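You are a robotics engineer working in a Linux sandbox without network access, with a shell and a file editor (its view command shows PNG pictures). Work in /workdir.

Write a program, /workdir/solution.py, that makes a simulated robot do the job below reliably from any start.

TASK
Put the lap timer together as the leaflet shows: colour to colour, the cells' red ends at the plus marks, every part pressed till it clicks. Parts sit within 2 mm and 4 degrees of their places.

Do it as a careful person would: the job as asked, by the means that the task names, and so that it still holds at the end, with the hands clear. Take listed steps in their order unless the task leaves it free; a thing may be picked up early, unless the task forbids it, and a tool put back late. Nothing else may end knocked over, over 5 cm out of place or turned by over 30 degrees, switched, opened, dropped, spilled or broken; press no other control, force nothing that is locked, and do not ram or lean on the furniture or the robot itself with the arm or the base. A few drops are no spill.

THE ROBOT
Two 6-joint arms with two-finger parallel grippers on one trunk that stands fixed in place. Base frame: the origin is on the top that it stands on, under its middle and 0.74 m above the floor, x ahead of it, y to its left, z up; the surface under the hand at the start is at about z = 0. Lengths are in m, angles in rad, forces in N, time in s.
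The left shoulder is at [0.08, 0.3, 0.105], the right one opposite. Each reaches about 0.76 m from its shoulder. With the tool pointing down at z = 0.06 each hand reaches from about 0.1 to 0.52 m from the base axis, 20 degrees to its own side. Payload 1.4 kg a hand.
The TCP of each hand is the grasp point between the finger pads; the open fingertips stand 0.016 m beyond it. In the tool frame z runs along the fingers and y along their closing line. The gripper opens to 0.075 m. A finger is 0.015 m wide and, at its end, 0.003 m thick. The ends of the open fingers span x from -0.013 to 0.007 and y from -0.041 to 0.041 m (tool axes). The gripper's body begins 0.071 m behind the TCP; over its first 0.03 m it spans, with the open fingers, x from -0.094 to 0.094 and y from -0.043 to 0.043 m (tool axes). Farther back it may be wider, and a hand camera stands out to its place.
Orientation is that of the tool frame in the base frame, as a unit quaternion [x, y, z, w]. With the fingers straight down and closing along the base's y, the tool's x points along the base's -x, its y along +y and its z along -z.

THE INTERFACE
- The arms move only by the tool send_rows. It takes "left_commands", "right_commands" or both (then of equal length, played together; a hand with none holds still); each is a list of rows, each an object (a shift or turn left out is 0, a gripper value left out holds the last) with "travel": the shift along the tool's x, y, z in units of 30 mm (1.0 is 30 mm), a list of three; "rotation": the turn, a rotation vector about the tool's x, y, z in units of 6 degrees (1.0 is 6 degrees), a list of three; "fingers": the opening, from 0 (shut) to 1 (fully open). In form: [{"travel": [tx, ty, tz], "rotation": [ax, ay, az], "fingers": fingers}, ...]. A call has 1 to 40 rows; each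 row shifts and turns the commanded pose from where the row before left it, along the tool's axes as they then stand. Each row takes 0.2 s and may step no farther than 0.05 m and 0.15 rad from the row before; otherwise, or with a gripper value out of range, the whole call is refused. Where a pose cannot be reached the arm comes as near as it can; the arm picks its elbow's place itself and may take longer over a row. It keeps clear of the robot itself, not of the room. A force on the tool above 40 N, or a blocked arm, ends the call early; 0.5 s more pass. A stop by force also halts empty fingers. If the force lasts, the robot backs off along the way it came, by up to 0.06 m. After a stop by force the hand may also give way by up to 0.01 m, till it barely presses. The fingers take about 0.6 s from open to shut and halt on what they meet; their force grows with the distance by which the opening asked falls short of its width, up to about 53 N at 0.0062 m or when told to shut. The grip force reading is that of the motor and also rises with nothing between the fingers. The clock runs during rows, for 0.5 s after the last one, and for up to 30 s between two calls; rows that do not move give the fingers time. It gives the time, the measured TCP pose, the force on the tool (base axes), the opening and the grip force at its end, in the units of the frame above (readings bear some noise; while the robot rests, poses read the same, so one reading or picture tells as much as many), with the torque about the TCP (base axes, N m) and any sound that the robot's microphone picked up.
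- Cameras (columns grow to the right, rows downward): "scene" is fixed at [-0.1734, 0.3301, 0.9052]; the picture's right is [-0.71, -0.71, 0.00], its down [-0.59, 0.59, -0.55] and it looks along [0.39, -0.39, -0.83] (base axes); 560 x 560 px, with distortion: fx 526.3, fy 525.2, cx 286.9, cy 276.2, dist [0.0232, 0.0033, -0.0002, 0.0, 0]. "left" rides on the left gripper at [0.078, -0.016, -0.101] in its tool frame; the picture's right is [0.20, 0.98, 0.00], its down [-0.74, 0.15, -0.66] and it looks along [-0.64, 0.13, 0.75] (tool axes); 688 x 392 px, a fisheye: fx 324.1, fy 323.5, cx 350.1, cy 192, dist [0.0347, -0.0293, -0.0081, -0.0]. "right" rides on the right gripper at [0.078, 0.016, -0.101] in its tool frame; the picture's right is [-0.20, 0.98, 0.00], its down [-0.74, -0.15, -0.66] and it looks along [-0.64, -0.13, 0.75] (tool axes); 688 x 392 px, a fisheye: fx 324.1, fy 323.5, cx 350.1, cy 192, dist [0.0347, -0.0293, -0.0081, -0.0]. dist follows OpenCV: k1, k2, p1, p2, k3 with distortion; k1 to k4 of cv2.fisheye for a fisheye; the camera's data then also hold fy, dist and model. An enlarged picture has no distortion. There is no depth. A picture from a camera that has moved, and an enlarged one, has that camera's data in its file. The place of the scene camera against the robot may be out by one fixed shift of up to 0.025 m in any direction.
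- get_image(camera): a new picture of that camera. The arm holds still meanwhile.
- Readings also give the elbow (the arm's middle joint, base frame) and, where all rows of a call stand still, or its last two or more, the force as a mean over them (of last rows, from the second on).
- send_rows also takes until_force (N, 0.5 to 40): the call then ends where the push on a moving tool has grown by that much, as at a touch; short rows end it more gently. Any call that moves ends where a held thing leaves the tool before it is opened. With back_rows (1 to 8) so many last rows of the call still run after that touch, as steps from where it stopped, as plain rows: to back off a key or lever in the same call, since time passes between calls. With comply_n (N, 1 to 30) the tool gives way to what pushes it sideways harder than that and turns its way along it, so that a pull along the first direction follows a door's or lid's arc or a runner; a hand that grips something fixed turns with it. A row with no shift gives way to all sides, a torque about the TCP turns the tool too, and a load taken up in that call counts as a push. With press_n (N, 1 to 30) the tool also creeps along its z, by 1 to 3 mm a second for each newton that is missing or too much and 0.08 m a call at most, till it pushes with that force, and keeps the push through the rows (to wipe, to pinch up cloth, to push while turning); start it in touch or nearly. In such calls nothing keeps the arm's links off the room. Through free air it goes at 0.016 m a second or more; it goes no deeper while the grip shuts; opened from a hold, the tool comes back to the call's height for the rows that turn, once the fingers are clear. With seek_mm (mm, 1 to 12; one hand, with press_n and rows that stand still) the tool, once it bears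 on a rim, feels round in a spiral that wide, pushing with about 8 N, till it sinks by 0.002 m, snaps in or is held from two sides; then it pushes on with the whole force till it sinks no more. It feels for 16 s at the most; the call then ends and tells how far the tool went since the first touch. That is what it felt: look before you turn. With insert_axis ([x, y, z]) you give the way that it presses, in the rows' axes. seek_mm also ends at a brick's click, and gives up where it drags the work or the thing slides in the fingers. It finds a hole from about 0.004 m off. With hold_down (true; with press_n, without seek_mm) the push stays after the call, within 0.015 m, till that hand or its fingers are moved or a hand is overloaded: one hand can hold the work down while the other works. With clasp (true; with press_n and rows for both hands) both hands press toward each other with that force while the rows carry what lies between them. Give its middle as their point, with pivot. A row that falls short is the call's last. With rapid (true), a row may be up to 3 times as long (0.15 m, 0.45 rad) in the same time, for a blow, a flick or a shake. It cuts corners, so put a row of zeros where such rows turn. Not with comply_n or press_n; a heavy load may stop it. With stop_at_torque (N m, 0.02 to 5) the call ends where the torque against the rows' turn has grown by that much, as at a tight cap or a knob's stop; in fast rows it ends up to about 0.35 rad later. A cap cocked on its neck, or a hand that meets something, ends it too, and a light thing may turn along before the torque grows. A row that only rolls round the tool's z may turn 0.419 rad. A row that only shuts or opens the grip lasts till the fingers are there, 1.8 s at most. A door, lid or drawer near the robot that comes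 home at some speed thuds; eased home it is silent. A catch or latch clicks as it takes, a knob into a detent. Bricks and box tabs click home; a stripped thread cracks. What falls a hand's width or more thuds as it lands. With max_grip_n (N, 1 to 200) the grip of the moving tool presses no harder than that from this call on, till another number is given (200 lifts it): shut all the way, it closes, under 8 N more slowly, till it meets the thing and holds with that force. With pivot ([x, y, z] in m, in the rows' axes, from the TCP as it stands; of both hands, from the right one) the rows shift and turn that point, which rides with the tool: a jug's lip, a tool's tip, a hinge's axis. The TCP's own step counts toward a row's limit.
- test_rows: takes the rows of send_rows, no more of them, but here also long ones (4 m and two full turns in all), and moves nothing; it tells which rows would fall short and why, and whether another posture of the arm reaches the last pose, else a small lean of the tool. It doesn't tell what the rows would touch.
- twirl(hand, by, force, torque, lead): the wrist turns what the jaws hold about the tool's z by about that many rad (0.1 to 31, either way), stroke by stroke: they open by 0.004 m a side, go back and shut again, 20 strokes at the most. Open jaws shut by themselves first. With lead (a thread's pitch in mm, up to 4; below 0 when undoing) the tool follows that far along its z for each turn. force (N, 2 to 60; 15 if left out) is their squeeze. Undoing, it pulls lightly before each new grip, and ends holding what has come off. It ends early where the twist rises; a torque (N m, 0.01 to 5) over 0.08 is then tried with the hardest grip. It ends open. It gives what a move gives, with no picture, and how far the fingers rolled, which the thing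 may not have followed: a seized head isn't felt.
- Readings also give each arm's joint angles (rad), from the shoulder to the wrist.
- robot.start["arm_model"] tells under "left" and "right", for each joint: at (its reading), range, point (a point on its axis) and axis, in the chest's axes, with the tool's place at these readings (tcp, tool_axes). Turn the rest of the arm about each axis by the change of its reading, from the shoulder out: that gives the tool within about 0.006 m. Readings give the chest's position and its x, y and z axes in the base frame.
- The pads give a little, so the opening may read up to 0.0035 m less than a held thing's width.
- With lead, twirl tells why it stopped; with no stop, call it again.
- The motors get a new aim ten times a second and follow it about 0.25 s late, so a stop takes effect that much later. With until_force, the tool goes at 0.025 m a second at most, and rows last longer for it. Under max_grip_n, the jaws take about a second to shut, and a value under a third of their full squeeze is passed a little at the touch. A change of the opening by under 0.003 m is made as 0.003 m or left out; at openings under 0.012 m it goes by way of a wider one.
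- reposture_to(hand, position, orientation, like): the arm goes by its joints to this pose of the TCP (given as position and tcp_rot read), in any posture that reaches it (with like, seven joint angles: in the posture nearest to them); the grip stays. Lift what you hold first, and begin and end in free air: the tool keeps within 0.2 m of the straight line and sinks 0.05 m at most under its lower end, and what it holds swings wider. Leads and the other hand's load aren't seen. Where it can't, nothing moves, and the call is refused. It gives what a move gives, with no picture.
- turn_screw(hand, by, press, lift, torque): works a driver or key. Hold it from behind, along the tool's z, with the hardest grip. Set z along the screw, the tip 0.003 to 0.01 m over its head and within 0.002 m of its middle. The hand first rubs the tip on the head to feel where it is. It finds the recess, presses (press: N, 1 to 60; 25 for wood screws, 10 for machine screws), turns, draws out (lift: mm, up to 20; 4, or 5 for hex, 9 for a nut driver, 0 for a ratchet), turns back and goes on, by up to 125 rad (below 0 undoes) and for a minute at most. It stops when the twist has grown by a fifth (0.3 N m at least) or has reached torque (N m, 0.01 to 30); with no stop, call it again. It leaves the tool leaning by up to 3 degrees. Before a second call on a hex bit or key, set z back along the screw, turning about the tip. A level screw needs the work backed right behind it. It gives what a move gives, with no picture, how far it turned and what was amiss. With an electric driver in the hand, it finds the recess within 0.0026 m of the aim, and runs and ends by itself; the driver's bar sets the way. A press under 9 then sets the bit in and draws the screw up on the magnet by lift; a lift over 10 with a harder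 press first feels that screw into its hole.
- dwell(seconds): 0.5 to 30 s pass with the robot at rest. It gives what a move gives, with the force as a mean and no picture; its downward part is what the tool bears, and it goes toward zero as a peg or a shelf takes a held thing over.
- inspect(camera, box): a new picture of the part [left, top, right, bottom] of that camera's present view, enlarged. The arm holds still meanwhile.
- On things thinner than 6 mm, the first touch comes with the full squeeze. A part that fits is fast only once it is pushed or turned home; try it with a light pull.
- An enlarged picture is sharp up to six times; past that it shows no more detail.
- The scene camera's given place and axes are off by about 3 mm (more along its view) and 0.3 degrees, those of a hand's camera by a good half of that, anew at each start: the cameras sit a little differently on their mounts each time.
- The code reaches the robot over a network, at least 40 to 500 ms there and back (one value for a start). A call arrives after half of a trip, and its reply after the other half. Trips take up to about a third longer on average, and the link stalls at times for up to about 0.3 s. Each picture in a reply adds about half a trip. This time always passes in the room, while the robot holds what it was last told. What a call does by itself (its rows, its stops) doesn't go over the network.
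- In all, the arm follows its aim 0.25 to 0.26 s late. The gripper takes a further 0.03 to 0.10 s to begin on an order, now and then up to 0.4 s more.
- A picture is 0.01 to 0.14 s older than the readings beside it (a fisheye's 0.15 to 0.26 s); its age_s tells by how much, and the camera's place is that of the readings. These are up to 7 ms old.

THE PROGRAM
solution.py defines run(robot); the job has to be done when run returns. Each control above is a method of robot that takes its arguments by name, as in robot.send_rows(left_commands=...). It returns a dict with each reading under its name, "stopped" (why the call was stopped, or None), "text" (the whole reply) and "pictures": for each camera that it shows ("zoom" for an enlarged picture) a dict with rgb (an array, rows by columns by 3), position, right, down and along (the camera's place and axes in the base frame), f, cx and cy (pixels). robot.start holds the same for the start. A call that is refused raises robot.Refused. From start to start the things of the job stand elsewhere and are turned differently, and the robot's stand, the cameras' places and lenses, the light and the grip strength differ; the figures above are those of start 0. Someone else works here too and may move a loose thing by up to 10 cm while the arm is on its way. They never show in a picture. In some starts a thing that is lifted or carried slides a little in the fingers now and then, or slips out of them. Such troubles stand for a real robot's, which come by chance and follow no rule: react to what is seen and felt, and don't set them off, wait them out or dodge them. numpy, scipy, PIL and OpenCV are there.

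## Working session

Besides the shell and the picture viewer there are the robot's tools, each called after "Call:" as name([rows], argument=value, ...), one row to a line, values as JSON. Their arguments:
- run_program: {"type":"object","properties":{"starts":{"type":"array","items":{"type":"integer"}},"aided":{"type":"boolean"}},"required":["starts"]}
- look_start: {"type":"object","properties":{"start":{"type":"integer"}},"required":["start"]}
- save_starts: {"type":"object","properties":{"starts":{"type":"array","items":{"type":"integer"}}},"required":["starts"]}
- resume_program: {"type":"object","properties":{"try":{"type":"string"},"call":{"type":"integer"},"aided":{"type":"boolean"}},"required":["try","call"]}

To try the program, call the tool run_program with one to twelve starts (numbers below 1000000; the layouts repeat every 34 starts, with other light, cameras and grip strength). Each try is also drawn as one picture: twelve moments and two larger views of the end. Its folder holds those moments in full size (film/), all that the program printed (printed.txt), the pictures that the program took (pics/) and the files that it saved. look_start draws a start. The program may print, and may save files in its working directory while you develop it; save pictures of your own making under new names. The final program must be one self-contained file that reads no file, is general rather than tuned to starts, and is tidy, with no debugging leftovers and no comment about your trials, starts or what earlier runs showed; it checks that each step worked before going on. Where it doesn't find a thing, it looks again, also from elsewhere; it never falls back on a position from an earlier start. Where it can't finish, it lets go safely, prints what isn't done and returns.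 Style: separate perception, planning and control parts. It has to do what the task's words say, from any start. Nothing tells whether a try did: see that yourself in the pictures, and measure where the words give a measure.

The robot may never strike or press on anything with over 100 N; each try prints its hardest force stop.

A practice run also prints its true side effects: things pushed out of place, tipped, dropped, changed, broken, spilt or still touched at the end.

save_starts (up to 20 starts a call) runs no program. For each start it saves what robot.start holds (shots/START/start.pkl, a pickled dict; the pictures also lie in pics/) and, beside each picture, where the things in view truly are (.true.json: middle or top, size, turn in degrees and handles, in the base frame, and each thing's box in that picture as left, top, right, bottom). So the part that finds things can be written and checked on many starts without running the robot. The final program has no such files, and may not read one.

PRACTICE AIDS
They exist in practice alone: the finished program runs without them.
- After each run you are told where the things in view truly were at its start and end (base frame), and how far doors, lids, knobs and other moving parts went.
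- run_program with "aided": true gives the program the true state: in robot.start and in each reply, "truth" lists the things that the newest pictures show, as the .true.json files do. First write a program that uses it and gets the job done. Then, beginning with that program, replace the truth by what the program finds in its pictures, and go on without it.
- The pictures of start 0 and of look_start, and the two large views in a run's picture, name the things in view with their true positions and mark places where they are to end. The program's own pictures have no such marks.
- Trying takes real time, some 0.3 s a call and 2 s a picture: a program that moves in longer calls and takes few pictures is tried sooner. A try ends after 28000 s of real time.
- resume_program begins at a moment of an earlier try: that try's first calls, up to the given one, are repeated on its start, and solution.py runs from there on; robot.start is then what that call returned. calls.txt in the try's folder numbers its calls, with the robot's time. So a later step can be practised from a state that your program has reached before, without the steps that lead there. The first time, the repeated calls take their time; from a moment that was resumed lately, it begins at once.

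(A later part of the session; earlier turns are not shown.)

View /workdir/v/sh.png

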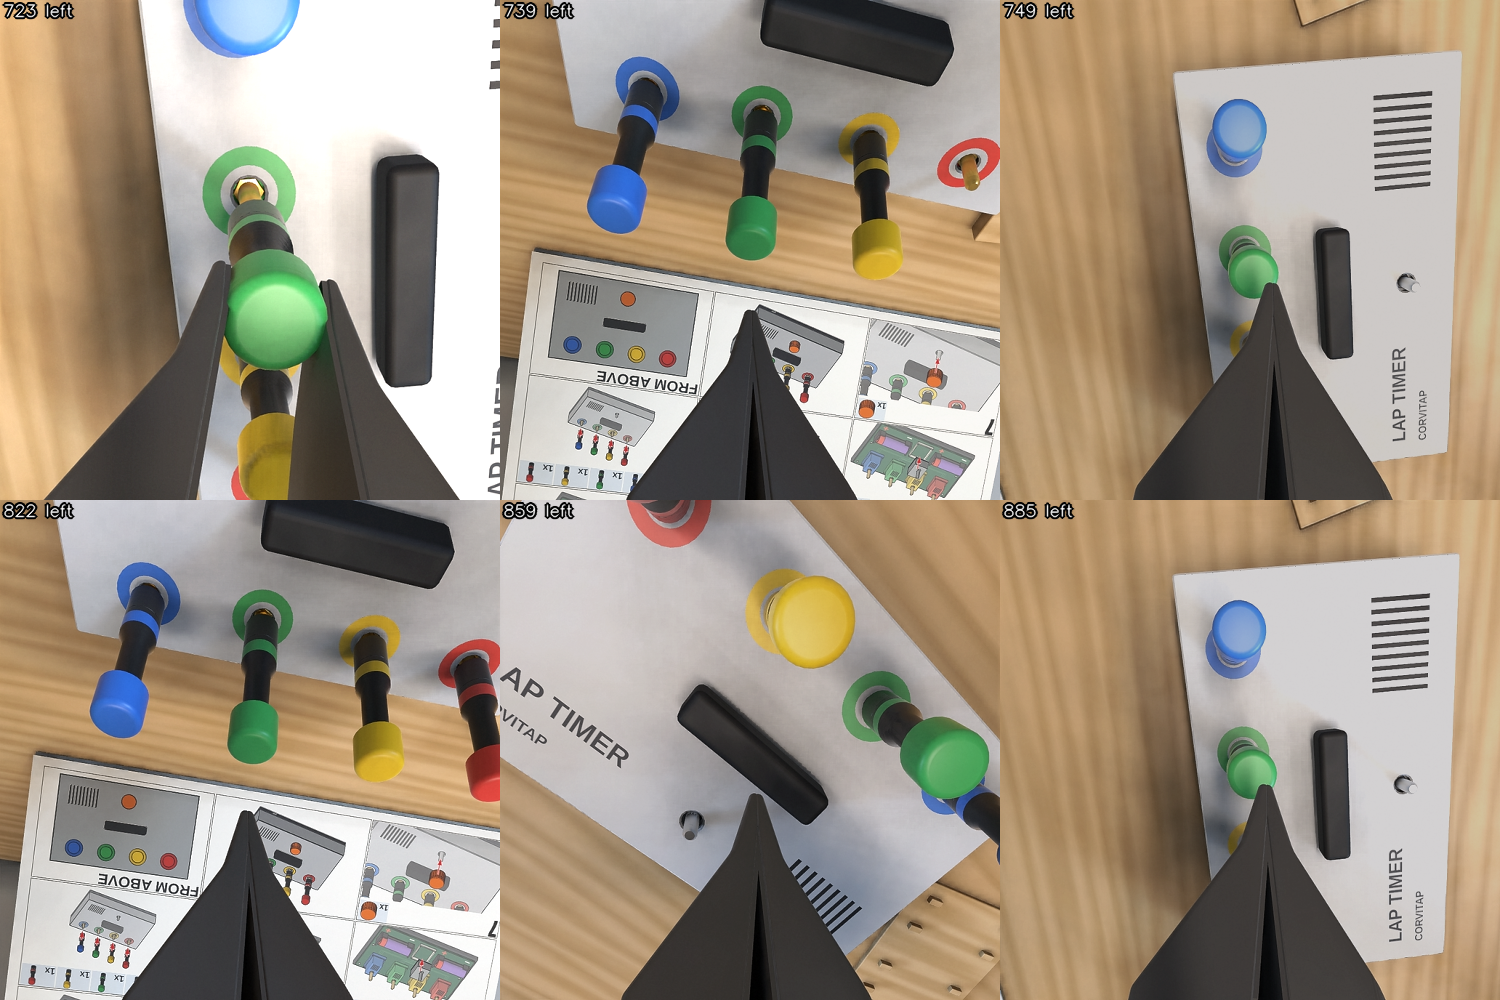

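```bash
cd /workdir && cat src/k_control.py src/m_worker.py src/z_job.py
```

```text
# ======================================================================================
# Control
# ======================================================================================

class Trouble(Exception):
    """A step did not go as planned."""


class NoWay(Trouble):
    """No way was found for a move, so it was not begun."""


SETBACKS = (Trouble, ValueError, cv2.error)  # the last two come of a fit or a plan that has no solution


class Link:
    """The robot's controls and its latest readings."""

    def __init__(self, robot):
        self.robot, self.readings = robot, robot.start
        self.catches = []  # what has been heard: 1 where a catch took, -1 where one came undone

    def call(self, control, **arguments):
        try:
            reply = getattr(self.robot, control)(**arguments)
        except self.robot.Refused as refusal:
            raise Trouble(f"{control} was refused: {refusal}") from refusal
        if "left_position" in reply:
            self.readings = reply
        heard = " ".join(line for line in reply["text"].splitlines() if line.startswith("heard"))
        self.catches += [1] * (heard.count("snap") + heard.count("click")) + [-1] * heard.count("pop")
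        return reply


class Arm:
    """One arm. Tool poses and joint angles are the true ones; `aim` is the commanded pose, as it would read."""

    ROW_SHIFT, ROW_TURN = 0.04, 0.125

    def __init__(self, link, rig, side):
        self.link, self.rig, self.side = link, rig, side
        self.aim, self.opening = self.reading(), FULL_OPENING

    @property
    def build(self):
        return self.rig.builds[self.side]

    def reading(self):
        return tool_reading(self.link.readings, self.side)

    def tool(self):
        return self.build.true_pose(self.reading())

    def joints(self):
        return self.build.joints(self.tool())

    def width(self):
        return self.link.readings[f"{self.side}_gripper_width"]

    def commands(self, aims, opening=None):
        poses = np.concatenate([[self.aim], aims])
        fingers = {} if opening is None else {"fingers": float(np.clip(opening / FULL_OPENING, 0, 1))}
        return {f"{self.side}_commands": [{"travel": (step[:3, 3] / 0.03).tolist(),
                                           "rotation": (turn_vector(step) / (6 * DEG)).tolist(), **fingers}
                                          for step in inverse(poses[:-1]) @ poses[1:]]}

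    def play(self, aims, opening=None, **options):
        """Command these poses, one a row. Tells why the arm stopped short of the last, or None."""
        if not np.isfinite(aims).all():
            raise Trouble("a pose is out of reach")
        for batch in np.array_split(aims, 1 + (len(aims) - 1) // 40):
            reply = self.link.call("send_rows", **self.commands(batch, opening), **options)
            self.opening = self.opening if opening is None else opening
            if reply["stopped"] or "out of reach" in reply["text"]:
                self.aim = self.reading()
                return reply["stopped"] or "a pose was out of reach"
            self.aim = batch[-1]
        return None

    def perform(self, aims):
        stopped = self.play(aims)
        if stopped:
            raise Trouble(f"the {self.side} arm was stopped: {stopped}")

    def paced(self, joints, speed):
        """Row by row poses along a list of postures, starting and ending gently."""
        poses = self.build.tool(joints)
        shifts = np.linalg.norm(np.diff(poses[:, :3, 3], axis=0), axis=1)
        turns = Rotation.from_matrix((inverse(poses[:-1]) @ poses[1:])[:, :3, :3]).magnitude()
        effort = np.r_[0, np.cumsum(np.maximum(shifts / self.ROW_SHIFT, turns / self.ROW_TURN) + 1e-9)] / speed
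        rows = np.arange(int(effort[-1]) + 4)
        steps = np.minimum(1, np.minimum(rows + 1, rows[::-1] + 0.6) / 3)
        marks = np.r_[np.cumsum(steps) / steps.sum(), 1] * effort[-1]
        return self.build.reading(self.build.tool(np.column_stack([np.interp(marks, effort, q) for q in joints.T])))

    def relax(self):
        """Reckon further rows from where the arm has come to rest."""
        if length(difference(self.aim, self.reading())[:3]) > 4 * MM:
            self.play([self.aim] * 2)
        self.aim = self.reading()

    def can_follow(self, joints):
        if not np.isfinite(joints).all():
            return False
        self.relax()
        sample = joints[np.unique(np.linspace(0, len(joints) - 1, 40).round().astype(int))]
        reply = self.link.call("test_rows", **self.commands(self.build.reading(self.build.tool(sample))))
        return "fall short" not in reply["text"]

    def follow(self, joints, speed):
        if not np.isfinite(joints).all():
            raise Trouble("a pose is out of reach")
        self.perform(self.paced(joints, speed))

    def line_to(self, goal):
        start = self.build.true_pose(self.aim)
        return self.build.joints(np.array([between(start, goal, share) for share in np.linspace(0, 1, 12)]))

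    def slide(self, goal, speed=0.5):
        """Go straight to a pose."""
        self.follow(self.line_to(goal), speed)

    def close_in(self, poses):
        """Go through these near poses one by one, each time allowing for how the arm trails."""
        for pose in poses:
            trail = difference(self.aim, self.reading())
            if length(trail[:3]) > 0.015 or length(trail[3:]) > 0.1:
                raise Trouble(f"the {self.side} arm does not follow")
            aim = nudged(self.build.reading(pose), trail)
            if not np.isfinite(aim).all():
                raise Trouble("a pose is out of reach")
            step = difference(aim, self.aim)
            rows = 2 + int(max(length(step[:3]) / 0.008, length(step[3:]) / 0.04))
            self.perform(np.array([between(self.aim, aim, share) for share in np.linspace(0, 1, rows + 1)[1:]]))

    def sink(self, depth, force):
        """Go straight down by this much, or until the push has grown by the force."""
        tools = over(self.build.true_pose(self.aim), -spaced(0, max(depth, MM), 4 * MM)[1:])
        self.play(self.build.reading(tools), until_force=force)

    def feel_for_hole(self):
        """Bearing on a rim, feel round for the way down."""
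        self.play([self.aim] * 2, press_n=12, seek_mm=4, insert_axis=(-self.tool()[2, :3]).tolist())
        self.aim = self.reading()

    def fingers(self, opening):
        self.play([self.aim], opening)


# ======================================================================================
# Moving about and looking
# ======================================================================================

def lens_box(picture, local):
    """The box in a camera's own picture that holds points given in the camera's axes."""
    radius = np.maximum(np.hypot(local[:, 0], local[:, 1]), 1e-9)
    angle = np.minimum(np.arctan2(radius, local[:, 2]), 1.2)
    reach = picture["f"] * (angle if picture["model"] == "fisheye" else np.tan(angle))
    pixels = local[:, :2] * (reach / radius)[:, None] + (picture["cx"], picture["cy"])
    size = np.array(picture["rgb"].shape[1::-1])
    middle = np.clip((pixels.min(0) + pixels.max(0)) / 2, 20, size - 20)
    half = np.maximum(np.ptp(pixels, axis=0) / 2, size[0] / 12)
    return np.r_[np.maximum(middle - half, 0), np.minimum(middle + half, size)].astype(int).tolist()


class Load:
    """A part in a hand: its pose in the tool's axes, and the width by which it is held."""

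    def __init__(self, part, in_hand, width):
        self.part, self.in_hand, self.width = part, in_hand, width
        self.sure, self.tries = True, 0  # whether it was made out at the last look; how often it was to be seated


class Worker:
    """Both arms and all cameras. One arm works at a time, while the other rests."""

    def __init__(self, robot, bench):
        self.link, self.rig, self.bench = Link(robot), Rig(robot.start), bench
        self.arms = {side: Arm(self.link, self.rig, side) for side in MIRROR}
        self.lenses = robot.start["pictures"]
        self.tints = {name: [] for name in self.lenses}
        self.loads = dict.fromkeys(MIRROR)
        self.barred = {side: [] for side in MIRROR}  # tool poses that have proved out of reach

    def space(self, side, terrain=None):
        """The room that an arm has while the other one rests."""
        other = self.arms["left" if side == "right" else "right"]
        terrain = terrain or Terrain(self.bench.things() + STANDS, self.bench.table)
        bars = [(start, end, radius + 0.008) for start, end, radius in arm_bars(other.build, RESTING)]
        return Space(self.arms[side].build, terrain, POST + bars, self.barred[side])

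    def load_probes(self, side):
        load = self.loads[side]
        return load and carry(load.in_hand, shape_probes(load.part.kind.shape))

    def rest(self, sides=MIRROR):
        for side in sides:
            if np.abs(self.arms[side].joints() - RESTING).max() > 0.15:
                self.travel(side, RESTING)

    def go(self, side, joints, opening=None):
        """Bring an arm to a posture by a free way."""
        self.rest(set(MIRROR) - {side})
        self.travel(side, joints, opening)

    def travel(self, side, joints, opening=None):
        """The fingers are narrowed to the opening before the arm sets off, or widened once it is there."""
        arm, load = self.arms[side], self.loads[side]
        if opening is not None and opening < arm.opening:
            arm.fingers(opening)
        width = load.width if load else round(arm.opening, 3)
        paths = self.space(side).paths(arm.joints(), joints, width, self.load_probes(side))
        path = next(filter(arm.can_follow, itertools.islice(paths, 6)), None)
        if path is None:
            raise NoWay(f"no free way for the {side} arm")
        arm.follow(path, 0.7 if load else 1.0)
        if opening is not None and opening > arm.opening:
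            arm.fingers(opening)

    def view(self, name, middle, radius):
        """An enlarged picture of a ball of this radius."""
        lens = self.lenses[name]
        camera = (self.rig.camera(name, camera_pose(lens)) if name == "scene"
                  else self.arms[name].tool() @ self.rig.mounts[name])
        centre = carry(inverse(camera), middle)
        ring = spins(2, evenly(8))[:, :3, 0] @ frame_from(centre, X + 0.1 * Y).T
        picture = self.link.call("inspect", camera=name, box=lens_box(lens, centre + radius * ring))["pictures"]["zoom"]
        return View(picture, self.rig.camera(name, camera_pose(picture)), self.tints[name], self.own_parts(name))

    def own_parts(self, name):
        """The robot's parts, as they stand in a camera's way."""
        bars, things = list(POST), list(PLATES)
        for side, arm in self.arms.items():
            bars += arm_bars(arm.build, arm.joints())[:2 if side == name else None]
            if side == name:
                load = self.loads[side]
                things.append((gripper_shape(load.width if load else round(arm.width(), 3)), arm.tool()))
        return things + [bar(*entry) for entry in bars]

    def shares_in_view(self, side, tools, points):
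        """For each pose of the tool, the share of the points that its camera sees past the fingers and their load."""
        mount, load = self.rig.mounts[side], self.loads[side]
        rays = unit(carry(inverse(tools), points).reshape(-1, 3) - mount[:3, 3])
        slopes = rays @ mount[:3, :3]
        seen = (np.abs(slopes[:, :2]) < slopes[:, 2:] * (1.3, 0.62)).all(1)
        for shape, pose in ((gripper_shape(load.width), np.eye(4)), (load.part.kind.shape, load.in_hand)):
            seen &= np.isinf(shape.cast(carry(inverse(pose), mount[:3, 3]), rays @ pose[:3, :3])[0])
        return seen.reshape(len(tools), -1).mean(1)

    def vantages(self, side, target, distance):
        space = self.space(side)
        screens = [bar(*entry) for entry in zip(*space.bars)] + list(self.bench.fixtures.items())
        return space.viewpoints(self.rig.mounts[side], target, distance, screens)

    def face(self, target, distance, sides=MIRROR, shun=()):
        """Bring a hand's camera over a point, best along another line of sight than those to shun; tells which."""
        options = []
        for side in sides:
            joints, sights, costs = self.vantages(side, target, distance)
            costs = costs + 0.15 * np.abs(joints - self.arms[side].joints()).sum(1)
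            for sight in shun:
                costs += 3 * np.exp((sights @ sight - 1) / 0.1)
            options += [(costs[i], side, joints[i]) for i in np.argsort(costs)[:40:8]]
        for _, side, joints in sorted(options, key=lambda option: option[0]):
            try:
                self.go(side, joints, None if self.loads[side] else FULL_OPENING)
                return side
            except NoWay:
                continue
        raise NoWay("no camera can be brought there")

    def sight_base(self, name):
        """Look at the base and learn from it where the camera truly is; False if it isn't made out."""
        base, fresh = self.bench.base, self.rig.sighted(name) < 2
        view = self.view(name, base[:3, 3], 0.17 if fresh else 0.14)
        guesses = slide_onto(view, BASE, base, (0.15 if fresh else 0.05) * view.f)
        fit = max((Fit([view], BASE, guess, stiffness(30, 8), reach=24, count=700) for guess in guesses),
                  key=lambda fit: fit.quality)
        if fit.quality < 0.55 or fit.count < 150:
            return False
        self.rig.learn(name, view, fit)
        self.bench.base = self.rig.base
        return True

    def calibrate(self, side):
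        """Look at the base from postures that differ as much as may be."""
        taken = []
        while self.rig.sighted(side) < 6:
            joints, _, costs = self.vantages(side, self.bench.base[:3, 3], 0.27 if len(taken) < 2 else 0.2)
            if len(taken) > 14 or not len(joints):
                raise Trouble(f"the {side} camera can't make out the base")
            if taken:
                distances = np.linalg.norm((joints[:, None] - taken) * [2, 1.5, 1.5, 1, 1, 0.7], axis=2)
                costs = costs - 1.5 * np.minimum(distances.min(1), 1.6)
            taken.append(joints[np.argmin(costs)])
            try:
                self.go(side, taken[-1], FULL_OPENING)
            except NoWay:
                continue
            self.sight_base(side)


# ======================================================================================
# The job
# ======================================================================================

class Job:
    PATIENCE = 12  # troubles with one part

    def __init__(self, robot):
        self.bench = Bench()
        self.worker = Worker(robot, self.bench)
        self.survey = Survey(self.worker)
        self.handler = Handler(self.worker, self.survey)

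    def assemble(self):
        for step in self.bench.steps:
            while waiting := [part for part in step if part.state != "seated"]:
                part = min(waiting, key=lambda p: (p.state == "loose", p.troubles // 4, self.handler.ease(p, waiting)))
                mark = len(self.worker.link.catches)
                self.fit(part)
                if -1 in self.worker.link.catches[mark:]:
                    self.handler.secure([part])
            self.handler.secure(self.bench.mounted())

    def fit(self, part):
        """Work on a part till it is seated, or lies loose after some troubles."""
        limit = part.troubles + 4
        for tools in self.worker.barred.values():
            tools.clear()
        while part.state != "seated" and (part.troubles < limit or part.state != "loose"):
            try:
                self.advance(part)
            except SETBACKS as trouble:
                print("Trouble:", trouble if isinstance(trouble, Trouble) else __import__("traceback").format_exc()[-900:])  #D
                part.troubles += 1
                with contextlib.suppress(*SETBACKS):
                    self.handler.recover()
                if part.troubles >= self.PATIENCE:
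                    raise

    def advance(self, part):
        """Do the next thing toward seating a part."""
        for side, load in self.worker.loads.items():
            if load:
                return self.handler.deliver(side, aside=load.part is not part)
        if part.state == "placed":
            return self.handler.press(part)
        if part.pose is None:
            return self.survey.search(part)
        try:
            return self.handler.take(part)
        except Blocked:
            return self.handler.clear_round(part)

    def leave(self):
        """Put down what is held, and take the hands well away."""
        for side, load in self.worker.loads.items():
            with contextlib.suppress(*SETBACKS):
                if load:
                    self.handler.deliver(side, aside=True)
            with contextlib.suppress(*SETBACKS):
                if self.worker.loads[side]:
                    self.handler.put_down_here(side)
                self.worker.rest([side])


def run(robot):
    job = Job(robot)
    try:
        job.survey.begin()
        job.assemble()
    except SETBACKS as trouble:
        print(f"Stopped because {trouble}.")
    job.leave()
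    undone = [part.kind.name for part in job.bench.parts if part.state != "seated"]
    if job.handler.undone():
        undone.append("a catch that came undone")
    print(f"Not done: {', '.join(undone)}." if undone else "Done: every part has clicked home.")
```

```bash
cd /workdir && cat src/h_space.py src/i_routes.py
```

```text
# ======================================================================================
# Planning: free space, paths through it, and places to look from
# ======================================================================================

def alike(tools, tool):
    """Whether poses of the tool are nearly the same as this one."""
    change = (tools - tool)[..., :3, :]
    return (np.linalg.norm(change[..., 3], axis=-1) < 0.015) & (np.linalg.norm(change[..., :3], axis=(-2, -1)) < 0.3)


def effort_between(start, end):
    return np.abs((end - start) * [2, 2, 1.5, 1, 1, 0.7]).max(-1)


def posture_line(corners):
    return np.vstack([np.linspace(a, b, int(effort_between(a, b) / 0.05) + 2) for a, b in zip(corners, corners[1:])])


@functools.cache
def finger_probes(width, opening):
    """Points of the tool on the fingers' ends, and in the room that they sweep in shutting to a width."""
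    sections = (16, -3, 3), (9, -9, 4.6), (2, -16, 6.2), (-8, -25, 8.5), (-20, -35, 13)
    return np.array([(x * MM, side * y, z * MM) for z, back, thick in sections for x in spaced(back, 7.5, 7)
                     for y in (width / 2, opening / 2 + thick * MM) for side in (-1, 1)])


@functools.cache
def body_probes(side, opening):
    """Points of the tool on the fingers' roots, the gripper's body and its camera."""
    half = opening / MM / 2
    reach = max(43, half + 26)
    points = [(x, k * y, -37) for x in spaced(-50, 9, 15) for y in (half, half + 18) for k in (-1, 1)]
    points += itertools.product(spaced(-96, 10, 16), spaced(-reach, reach, 16), [-55])
    points += itertools.product((-96, 10), spaced(-reach, reach, 30), (-72, -90))
    points += itertools.product((-95, -70), (-20, 0, 20), [-110])
    points += [(-44 + 30 * np.cos(a), 30 * np.sin(a), z) for a in evenly(8) for z in (-110, -140, -170, -200)]
    points += itertools.product(spaced(10, 70, 15), (-12, 12), [-107])
    points += itertools.product((73, 89, 105), 16 * MIRROR[side] + np.array([-16, 0, 16]), (-96, -128))
    return np.array(points) * MM


def hand_probes(side, opening, load=None):
    return np.vstack([body_probes(side, opening), finger_probes(opening, opening)] + ([] if load is None else [load]))


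@functools.cache
def hand_balls(side, opening):
    """Balls (middle and radius) that fill the hand."""
    half = opening / MM / 2
    pairs = (0, half - 5, 5, 12), (-15, half - 2, -25, 29), (-78, max(half, 20) + 2, -72, 31), (-5, half + 2, -72, 26)
    return MM * np.array([(x, k * y, z, radius) for x, y, z, radius in pairs for k in (-1, 1)]
                         + [(89, 16 * MIRROR[side], -112, 19), (45, 0, -112, 12), (-44, 0, -110, 42)])


@functools.cache
def shape_probes(shape):
    """Points all over the box that holds a shape."""
    low, high = shape.points.min(0), shape.points.max(0)
    return np.array(list(itertools.product(*(spaced(a, b, 0.02) for a, b in zip(low, high)))))


class Terrain:
    """The height of all that stands on the table, as maps in which it is widened by several margins (mm).

    Walls rise from the table's far and right edges."""

    CELL, CORNER, CELLS, MARGINS = 2 * MM, np.array([-0.5, -1.1]), np.array([750, 1100]), (0, 4, 8, 20, 50)

    def __init__(self, things, table):
        self.table, heights = table, np.full(self.CELLS, 2, np.float32)
        (_, right), (far, _) = self.cells(table)
        heights[:far, right:] = 0
        for shape, pose in things:
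            for solid in shape.solids:
                self.stamp(heights, solid, pose)
        self.maps = {0: heights}
        for step in range(1, self.MARGINS[-1] // 2 + 1):
            heights = cv2.dilate(heights, cv2.getStructuringElement(step % 2, (3, 3)))
            if 2 * step in self.MARGINS:
                self.maps[2 * step] = heights

    def cells(self, points):
        return np.clip(((points[..., :2] - self.CORNER) / self.CELL + 0.5).astype(np.int32), 0, self.CELLS - 1)

    def stamp(self, heights, solid, pose):
        points = carry(pose, solid.points)
        (i0, j0), (i1, j1) = self.cells(points.min(0) - self.CELL), self.cells(points.max(0) + self.CELL)
        spots = np.stack(np.mgrid[i0:i1 + 1, j0:j1 + 1], -1) * self.CELL + self.CORNER - pose[:2, 3]
        normals = solid.planes[:, :3] @ pose[:3, :3].T
        rise = np.where(np.abs(normals[:, 2]) < 1e-4, 1e-4, normals[:, 2])
        levels = (MM * np.hypot(*normals[:, :2].T) - solid.planes[:, 3] - spots @ normals[:, :2].T) / rise + pose[2, 3]
        top, bottom = levels[..., rise > 0].min(-1), levels[..., rise < 0].max(-1)
        window = heights[i0:i1 + 1, j0:j1 + 1]
        np.maximum(window, np.where(top > bottom, np.minimum(top, points[:, 2].max()), 0), out=window)

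    def height(self, points, margin):
        cells = self.cells(points)
        return self.maps[margin][cells[..., 0], cells[..., 1]]

    def gap(self, points, margin):
        """For each set of points, the least height of one of them over what lies within the margin of it."""
        return (points[..., 2] - self.height(points, margin)).min(-1)

    def wall_gap(self, points):
        return np.minimum(self.table[1, 0] - points[..., 0], points[..., 1] - self.table[0, 1]).min(-1)

    def fall_risk(self, points):
        """For each set of points, how bad a fall from there would be: from high, onto things, or off the table."""
        middle = points.mean(-2)
        inside = np.minimum(middle[..., :2] - self.table[0], self.table[1] - middle[..., :2]).min(-1)
        return (points[..., 2].min(-1) / 0.04 + 2 * (self.height(middle, 20) > 0.01)
                + np.maximum(0.16 - inside, 0) / 0.02)


class Space:
    """The room that one arm has, among the things on the table and the robot's other parts."""

    def __init__(self, build, terrain, bars, barred):
        """The bars stand for the robot's other parts; `barred` are tool poses that have proved out of reach."""
        self.build, self.terrain, self.side, self.barred = build, terrain, build.side, barred
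        self.bars = [np.array(column) for column in zip(*bars)]

    def arm_gap(self, joints, tools, opening, load=None):
        """How far the links are from the things, and the links, the hand and its load from the robot itself."""
        shoulder, elbow, forearm_end, wrist, motor = np.moveaxis(self.build.knuckles(joints), -2, 0)
        links = np.stack([*np.linspace(elbow, forearm_end, 4), wrist, motor], 1)
        girths = np.array([0.045, 0.04, 0.04, 0.05, 0.045, 0.038])
        balls = hand_balls(self.side, opening)
        if load is not None:
            balls = np.vstack([balls, [(*point, 0.012) for point in load[::1 + len(load) // 50]]])
        hand, radii = carry(tools, balls[:, :3]), balls[:, 3]
        starts, ends, thickness = self.bars
        others = gaps_to_segment(np.hstack([links, hand])[:, :, None], starts, ends) - thickness
        column = gaps_to_segment(hand, foot_of(self.side), shoulder[:, None]) - 0.046
        upper_arm = gaps_to_segment(hand, shoulder[:, None], elbow[:, None]) - 0.042
        forearm = gaps_to_segment(hand, elbow[:, None], forearm_end[:, None]) - 0.035
        return np.minimum.reduce([self.terrain.gap(links, 50) - 0.045, self.terrain.wall_gap(links) - 0.06,
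                                  (others.min(2) - np.r_[girths, radii]).min(1),
                                  (np.minimum.reduce([column, upper_arm, forearm]) - radii).min(1)])

    def stance_costs(self, tools, opening):
        """What it costs to hold each of these tool poses, the fingers' ends aside; infinite where it can't be."""
        joints = self.build.joints(tools)
        slack, costs = self.build.slack(joints), np.full(len(tools), np.inf)
        for tool in self.barred:
            slack[alike(tools, tool)] = 0
        chosen = np.flatnonzero(slack > 0.04)
        body = carry(tools[chosen], body_probes(self.side, opening))
        fits = self.terrain.gap(body, 8) > 4 * MM
        chosen, body = chosen[fits], body[fits]
        gap = self.arm_gap(joints[chosen], tools[chosen], opening)
        cramped = (np.clip(1 - self.terrain.gap(body, 20) / 0.015, 0, 1) + np.clip(1 - gap / 0.02, 0, 1)
                   + np.clip(1 - slack[chosen] / 0.2, 0, 1))
        costs[chosen] = np.where(gap > 0, 0.4 * cramped, np.inf)
        return costs

    def is_clear(self, tools, opening, load=None):
        return self.terrain.gap(carry(tools, hand_probes(self.side, opening, load)), 8) > 8 * MM

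    def clear_above(self, tool, height, opening, load=None):
        """The lowest pose, at least this high over a tool pose, in which the hand and its load are well clear."""
        tools = over(tool, height + np.arange(0, 0.09, 0.01))
        clear = self.is_clear(tools, opening, load) & np.isfinite(self.stance_costs(tools, opening))
        return tools[clear.argmax()] if clear.any() else None

    def paths(self, start, goal, opening, load=None):
        """Free ways between two postures as lists of postures, the best first. The load is a set of tool points."""
        lift, probes = np.eye(6)[1], hand_probes(self.side, opening, load)
        simple = [(start - a * lift, goal - b * lift) for a, b in itertools.product((0, 0.12, 0.3, 0.6), repeat=2)]
        random = np.random.default_rng(0).normal(size=(120, 2, 6)) * 0.3 + [0, -0.4, 0, 0, 0, 0]
        families = [(posture_line([start, *detour, goal]) for detour in detours)
                    for detours in (simple, [start, goal] + random, (start + goal) / 2 + 1.5 * random)]
        if load is not None:
            families[0] = itertools.chain(families[0], self.low_ways(start, goal, probes))
        for family in families:
            found = [(self.passage_cost(joints, probes, opening, load), joints) for joints in family]
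            yield from (joints for cost, joints in sorted(found, key=lambda entry: entry[0])[:3] if np.isfinite(cost))

    def low_ways(self, start, goal, probes):
        """Ways that bend to one side or the other and rise only over what lies in their path."""
        first, last = self.build.tool(np.array([start, goal]))
        span = (last - first)[:3, 3]
        for bend in (0, -0.05, 0.05, -0.1, 0.1, -0.17, 0.17):
            count = 3 + int(max((length(span) + 2 * abs(bend)) / 0.012, effort_between(start, goal) / 0.05))
            shares = np.linspace(0, 1, count)[:, None]
            tools = self.build.tool(start + shares * (goal - start))
            tools[:, :3, 3] = first[:3, 3] + shares * span + bend * np.sin(np.pi * shares) * unit(np.cross(Z, span))
            needs = np.clip(0.016 - self.terrain.gap(carry(tools, probes), 20), 0, 0.2)
            tools[:, 2, 3] += (needs - 0.005 * count * np.abs(shares - shares.T)).max(1)
            yield np.vstack([start, self.build.joints(tools), goal])

    def passage_cost(self, joints, probes, opening, load):
        """A price on a way's length and risks; no posture may be worse off than the ends are, nor touch anything."""
        if self.build.slack(joints).min() < min(self.build.slack(joints[[0, -1]]).min(), 0.02):
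            return np.inf
        tools = self.build.tool(joints)
        points = carry(tools, probes)
        for gap, least in ((self.terrain.gap(points, 8), 5 * MM), (self.arm_gap(joints, tools, opening, load), 0)):
            if gap.min() < min(gap[0] - MM, gap[-1] - MM, least):
                return np.inf
        steps, wide = effort_between(joints[:-1], joints[1:]), self.terrain.gap(points, 20)
        if load is None:
            price, wide = steps.sum(), np.minimum(wide, points[..., 2].min(1) - 0.04) - 0.01
        else:
            price = steps @ (1 + self.terrain.fall_risk(carry(tools[1:], load)))
        return price + 0.4 * np.sum(np.clip(0.6 - wide / 0.025, 0, 1) ** 2 + np.clip(1 - gap / 0.015, 0, 1) ** 2)

    def viewpoints(self, mount, target, distance, screens):
        """Postures that show a point from about this distance, with the lines of sight and the costs."""
        tilts = [0 * X] + [tilt * DEG * turn(a * Z) @ X for tilt in (14, 28, 42, 56) for a in evenly(12)]
        rolls = spin(np.pi * X) @ spins(2, evenly(18))
        frames = np.concatenate([spin(tilt) @ rolls for tilt in tilts])
        stretches = np.repeat((0.8, 1, 1.3, 1.8), len(frames))
        frames = np.tile(frames, (4, 1, 1))
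        sights = frames[:, :3, 2].copy()
        frames[:, :3, 3] = target - sights * (distance * stretches)[:, None]
        tools = frames @ spins(0, -18 * DEG) @ inverse(mount)
        costs = self.stance_costs(tools, FULL_OPENING) + 3 * np.abs(np.log(stretches)) + 5 * (1 + sights[:, 2])
        chosen = np.flatnonzero(np.isfinite(costs))
        hand = carry(tools[chosen], hand_probes(self.side, FULL_OPENING))
        chosen = chosen[(self.terrain.gap(hand, 20) > 0.01) & (hand[..., 2].min(1) > 0.06)]
        for shape, pose in screens:
            depth, _ = shape.cast(carry(inverse(pose), target + 0.01 * Z), -sights[chosen] @ pose[:3, :3])
            chosen = chosen[depth > distance * stretches[chosen]]
        return self.build.joints(tools[chosen]), sights[chosen], costs[chosen]


# ======================================================================================
# Planning: which arm and grip take a part to its seat, and where it is set down on the way
# ======================================================================================

HOVER = 0.05


def turnings(kind, pose):
    """The poses, all alike to look at, in which a part's grips are worth trying."""
    if not kind.round:
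        return pose[None]
    return pose @ spins(2, evenly(24) if abs(pose[2, 2]) > 0.9 else [heading(pose[2, :2])])


def hold_costs(space, tools, widths):
    """What it costs to take or leave a thing with these tool poses, and how wide the fingers may open there."""
    costs, openings = np.full(len(tools), np.inf), widths + 0.005
    chosen = np.flatnonzero((tools[:, 2, 2] < -0.3) & (np.abs(tools[:, 2, 1]) < 0.35))
    chosen = chosen[space.build.slack(space.build.joints(raised(tools[chosen], HOVER))) > 0.04]
    for width in np.unique(widths[chosen]):
        for batch in np.array_split(chosen[widths[chosen] == width], 1 + len(chosen) // 3000):
            price = np.full(len(batch), np.inf)
            for play, margin, toll in ((0.005, 0, 2.0), (0.008, 0, 1.4), (0.005, 4, 0.7), (0.014, 4, 0)):
                clear = space.terrain.gap(carry(tools[batch], finger_probes(width, width + play)), margin) > -0.5 * MM
                price[clear], openings[batch[clear]] = toll, width + play
            batch, price = batch[np.isfinite(price)], price[np.isfinite(price)]
            costs[batch] = price + space.stance_costs(tools[batch], width + 0.01) + 2 * (1 + tools[batch, 2, 2])
            batch = batch[np.isfinite(costs[batch])]
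            above = raised(tools[batch], HOVER)
            costs[batch[space.arm_gap(space.build.joints(above), above, width + 0.01) < 0]] = np.inf
    return costs, openings


def free_spots(terrain, bench, radius, near, count=14):
    """Open places of the table within reach, well apart, the first of them close to a point."""
    spots = Bench.SPOTS
    free = bench.on_table(spots, 0.08) & (terrain.height(spots, 8) < MM)
    room = np.minimum(0.01 * cv2.distanceTransform(free.astype(np.uint8), cv2.DIST_L2, 5), radius + 0.05)
    reach = np.array([np.linalg.norm(spots - foot_of(side), axis=-1) for side in MIRROR])
    merit = np.where((room > min(radius, 0.06) + 0.015) & ((reach > 0.15) & (reach < 0.55)).any(0),
                     room + 0.01 * (reach < 0.48).all(0) - 0.15 * np.linalg.norm(spots - near, axis=-1), -np.inf)
    chosen = []
    while len(chosen) < count and np.isfinite(merit.max()):
        chosen.append(spots.reshape(-1, 3)[merit.argmax()])
        merit[np.linalg.norm(spots - chosen[-1], axis=-1) < 0.04 + 0.005 * len(chosen)] = -np.inf
    return np.reshape(chosen, (-1, 3))


class Move:
    """An arm, the pose of its tool, the pose of the part there, and the fingers' width and opening."""

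    def __init__(self, side, tool, pose, width, opening, cost):
        self.side, self.tool, self.pose, self.width, self.opening, self.cost = side, tool, pose, width, opening, cost

    def resembles(self, other):
        return self.side == other.side and alike(self.tool, other.tool)


def end_first(tool, cell):
    """Poses of the tool that dip one end of a cell into its holder and draw it up to the wall there,
    so that the other end clears its own wall. Both poses given are those at the seat."""
    along = cell[:3, 2] * (1 if cell[:3, 2] @ tool[:3, 2] >= 0 else -1)
    steps = (-3, 23, 6), (-3, 19, 6), (-3, 16, 6), (-3, 14, 6), (1.5, 14, 6), (2, 13, 6), (2, 9, 6), (0.5, 6, 0)
    return [shift((ahead * along + height * Z) * MM) @ spin_about(cell[:3, 3], tilt * DEG * np.cross(Z, along)) @ tool
            for ahead, height, tilt in steps]


class Route:
    """The costs of all ways to bring one part to its seat, for each arm and grip that may hold it.

    Without a seat, the goal is just to put the part out of the way. The more trouble the part has given,
    the more chance has a say in the choice, so that what failed isn't simply tried again."""

    REGRIP = 2.5

    def __init__(self, spaces, bench, part, seat):
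        self.spaces, self.bench, self.kind, self.seat = spaces, bench, part.kind, seat
        self.origin, self.attempts = part.pose[:3, 3], part.troubles + max(part.takings - 3, 0)
        self.whim = min(0.5 * self.attempts, 2.5)
        self.poses = np.array([grip.pose for grip in self.kind.grips])
        self.widths = np.array([grip.width for grip in self.kind.grips])
        self.seating = np.array([grip.seats for grip in self.kind.grips])
        self.to_go = np.full((len(spaces), len(self.poses)), np.inf)
        if seat is not None:
            self.to_go[:, self.seating] = self.seat_costs(self.poses[self.seating], self.widths[self.seating])[0].min(1)
        self.places = self.stop_costs = self.stop_openings = self.detours = self.worth = None
        self.depth = 0

    def chance(self, shape):
        return self.whim * np.random.default_rng(self.attempts).random(shape)

    def costs(self, poses, grips, widths):
        """Costs and openings for each arm, pose of the part and grip, and the tool's poses."""
        tools = poses[:, None] @ grips
        found = [hold_costs(space, tools.reshape(-1, 4, 4), np.tile(widths, len(poses))) for space in self.spaces]
        return (*np.reshape(np.swapaxes(found, 0, 1), (2, len(found), len(poses), len(grips))), tools)

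    def seat_costs(self, grips, widths):
        """As costs, at the seat; there the camera should look down on the work, and the joints have play to spare."""
        costs, openings, tools = self.costs(turnings(self.kind, self.seat), grips, widths)
        slack = [space.build.slack(space.build.joints(tools.reshape(-1, 4, 4))) for space in self.spaces]
        costs += 4 * np.clip(1 - np.reshape(slack, costs.shape) / (0.25 if self.kind is CELL else 0.12), 0, 1)
        return costs + 6 * np.clip(-tools[..., 2, 0] - 0.2, 0, 1), openings, tools

    def survey_places(self):
        kind, terrain = self.kind, self.spaces[0].terrain
        spots = free_spots(terrain, self.bench, kind.shape.radius, self.origin)
        if self.seat is None:
            spots = spots[np.linalg.norm(spots - self.origin, axis=1) > 0.1]
        places = np.reshape([flat_pose(x, y, angle) @ rest for x, y, _ in spots for angle in evenly(12)
                             for rest in kind.rests[:kind.placings]], (-1, 4, 4))
        self.places = places[terrain.height(carry(places, shape_probes(kind.shape)), 20).max(1, initial=0) < MM]
        self.stop_costs, self.stop_openings, _ = self.costs(self.places, self.poses, self.widths)
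        spots = self.places[:, :3, 3]
        self.detours = (4 * np.linalg.norm(spots - self.origin, axis=1) + 0.5 * terrain.fall_risk(spots[:, None])
                        + 2 * np.linalg.norm(spots - self.bench.base[:3, 3], axis=1) - 0.8
                        + self.chance(len(spots)))

    def departures(self, grip):
        """By how many degrees a grip differs from each known one; infinite where that holds the part elsewhere."""
        change = inverse(self.poses) @ grip
        near = np.linalg.norm(carry(change, PINCH) - PINCH, axis=1) < 0.009
        return np.where(near, Rotation.from_matrix(change[:, :3, :3]).magnitude() / DEG, np.inf)

    def tipping(self, grip, leniency=1.0):
        """The toll for letting a part go that is held with this grip, with the tool posed as for each known grip."""
        angles = self.departures(grip)
        return np.where(angles < leniency * self.kind.topple + 0.1, (angles / 22) ** 2, np.inf)

    def deepen(self):
        """Allow for setting the part down once more."""
        if self.places is None:
            self.survey_places()
        onward = 0 if self.seat is None else (self.stop_costs + self.to_go[:, None]).min((0, 2))
        self.worth = self.REGRIP + self.detours + onward
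        leaving = (self.stop_costs + self.worth[:, None]).min(1, initial=np.inf)
        tolls = np.array([self.tipping(grip) for grip in self.poses])
        self.to_go = np.minimum(self.to_go, (leaving[:, None] + tolls).min(2))
        self.depth += 1

    def choices(self, pose):
        """How many ways there are to take the part from a pose."""
        return np.isfinite(self.costs(turnings(self.kind, pose), self.poses, self.widths)[0]).sum()

    def takings(self, pose, begun=None):
        """Ways to take the part from a pose, the best first; those like a move already begun are preferred."""
        poses = turnings(self.kind, pose)
        costs, openings, tools = self.costs(poses, self.poses, self.widths)
        while np.isfinite(costs).any() and self.depth < 3 and (
                (costs + self.to_go[:, None]).min() > self.REGRIP * (self.depth + 1) + 1):
            self.deepen()
        costs += self.to_go[:, None] + self.chance(costs.shape)
        if begun:
            changes = np.linalg.norm(tools - begun.tool, axis=(2, 3))
            costs += [1.5 * (np.minimum(changes, 1) if space.side == begun.side else 1 + 0 * changes)
                      for space in self.spaces]
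        return [Move(self.spaces[a].side, tools[p, g], poses[p], self.widths[g], openings[a, p, g], costs[a, p, g])
                for a, p, g in cheapest(costs)] or self.askew_takings(pose, begun)

    def askew_takings(self, pose, begun):
        """Ways to take the part with the hand turned off a proper grip, so that the fingers turn it as they shut."""
        poses = turnings(self.kind, pose)
        proper = (poses[:, None] @ self.poses).reshape(-1, 4, 4)
        chosen = np.flatnonzero((proper[:, 2, 2] < -0.6) & (np.abs(proper[:, 2, 1]) < 0.2))
        moves = []
        for angle in np.array([-16, 16, -32, 32, -48, 48][:6 if self.kind.round else 4]) * DEG:
            turns = np.reshape([spin_about(carry(proper[i], PINCH), angle * Z) for i in chosen], (-1, 4, 4))
            widths = self.widths[chosen % len(self.poses)]
            spans = (widths / np.cos(angle) + 0.02 * abs(np.tan(angle))).round(3)
            for space in self.spaces:
                costs, openings = hold_costs(space, turns @ proper[chosen], spans)
                costs = np.where(openings <= FULL_OPENING, costs + 2 * abs(angle) + self.chance(len(costs)), np.inf)
                moves += [Move(space.side, turns[i] @ proper[chosen[i]], turns[i] @ poses[chosen[i] // len(self.poses)],
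                               widths[i], openings[i], costs[i]) for i, in cheapest(costs)]
        return sorted(moves, key=lambda move: move.cost - 1.5 * bool(begun and move.resembles(begun)))

    def seatings(self, side, grip, width):
        """Ways to seat the part while it is held like this, the best first."""
        if self.seat is None or self.departures(grip)[self.seating].min() > max(self.kind.topple, 6):
            return []
        costs, openings, tools = self.seat_costs(grip[None], np.array([width]))
        arm = list(MIRROR).index(side)
        return [Move(side, tools[p, 0], tools[p, 0] @ inverse(grip), width, openings[arm, p, 0], costs[arm, p, 0])
                for p, _ in cheapest(costs[arm])]

    def leavings(self, side, grip, width):
        """Ways to set the part down on the table while it is held like this, the best first."""
        if self.depth == 0:
            self.deepen()
        arm, grips = list(MIRROR).index(side), np.concatenate([self.poses, [grip]])
        own_tools = raised(self.places @ grip, 3 * MM)
        own_costs, own_openings = hold_costs(self.spaces[arm], own_tools, np.full(len(own_tools), width))
        costs = np.column_stack([self.stop_costs[arm] + self.tipping(grip, 1.3), own_costs])
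        openings = np.column_stack([self.stop_openings[arm], own_openings])
        while self.depth < 3 and not np.isfinite(costs + self.worth[:, None]).any():
            self.deepen()
        costs, moves = costs + np.minimum(self.worth, 50)[:, None], []
        for p, g in cheapest(costs):
            tool = self.places[p] @ grips[g]
            tool = raised(tool, -carry(tool @ inverse(grip), self.kind.shape.points)[:, 2].min())
            moves.append(Move(side, tool, self.places[p], width, openings[p, g], costs[p, g]))
        return moves


def cheapest(costs, count=40):
    """The indices of the least finite costs."""
    order = np.argsort(costs, axis=None)[:count]
    return [np.unravel_index(i, costs.shape) for i in order if np.isfinite(costs.flat[i])]
```

```bash
cd /workdir && cat dev/lg.sh; grep -n "seat green aerial" runs/027_start40/log.txt | head; W=200 dev/lg.sh 027_start40 720 760 | cut -c1-230 | head -70
```

```text
#!/bin/bash
# compact log: lg.sh run [from-call] [to-call]
awk -v a=${2:-0} -v b=${3:-99999} '{n=substr($1,2,length($1)-2)+0; if(n>=a&&n<=b) print}' /workdir/runs/$1/log.txt | grep -v -E "stops so far[^|]*\| stopped in row [0-9]+ \([a-z]+ hand\): FORCE|stops so far[^|]*$" | sed -e 's/stops so far[^|]*| //' -e 's/  */ /g' -e 's/\[ /[/g' -e 's/ \]/]/g' -e 's/; the commanded pose.*//' | cut -c1-${W:-170}
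263:[722]    seat green aerial left cost 0.2 tool [0.342 0.01  0.112] [ 0.279  0.012 -0.96 ] w 0.018 0.032
[722] seat green aerial left cost 0.2 tool [0.342 0.01 0.112] [0.279 0.012 -0.96] w 0.018 0.032
[723] in hand 531 531 q0.74 f0.91 [-0.6 2.1 -0.7 -0.2 -0.1 -0.1]
[724] timer 0.84 291 [0.2 0. 0.6 0.1 -0.1 0.] [0.34 0.22 0.58 0.41 0.63 0.09]
[724] off by [-0.3 2.3 -0.1 0.3 0.2 0.]
[728] above [0.1 -0.5 14.4 0. -0.2 0.1]
[729] touch [-0.7 -0.2 2.1 -0.3 -0.2 0.1] False
[730] press 10 [-1. -0.6 2. -0.5 -0.1 -0.] False
[731] press 16 [-0.9 -1.4 0.7 -1.2 0. 0.1] False
[732] send_rows: heard: snap | stopped in row 6 (left hand): FORCE
[732] press 22 [-1.9 -3.3 -1. -3.4 0.1 0.2] True
[733] send_rows: heard: pop
[739] timer 0.96 509 [1.7 -0.7 0.7 -0.1 -0.2 -0.1] [0.16 0.08 0.22 0.14 0.14 0.1]
[743] prod touch [3.2 -1.7 2.4 -0.4 -0.8 0.2] False
[744] press 10 [10. -6.7 1.9 -2.3 -3.1 0.3] False
[749] timer 0.92 531 [1.2 0.6 0.5 -0.3 0. 0.2] [0.12 0.08 0.24 0.15 0.21 0.06]
[753] prod touch [2.3 -5.6 4. -2.8 -0.2 0.] False
[754] press 10 [0.4 -9.4 4.2 -5.7 0.5 -0.1] False
[755] == red aerial loose t 1340 cpu 250
[759] examine red aerial [755, 755, 756, 751, 0, -682, -208] q0.88 f0.94 [-1.9 -1.5 0.3 -0.6 0.1 0.]
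[759] take red aerial left cost 3.3 tool [0.238 0.284 0.018] [-0.678 0. -0.735] w 0.018 0.032
```

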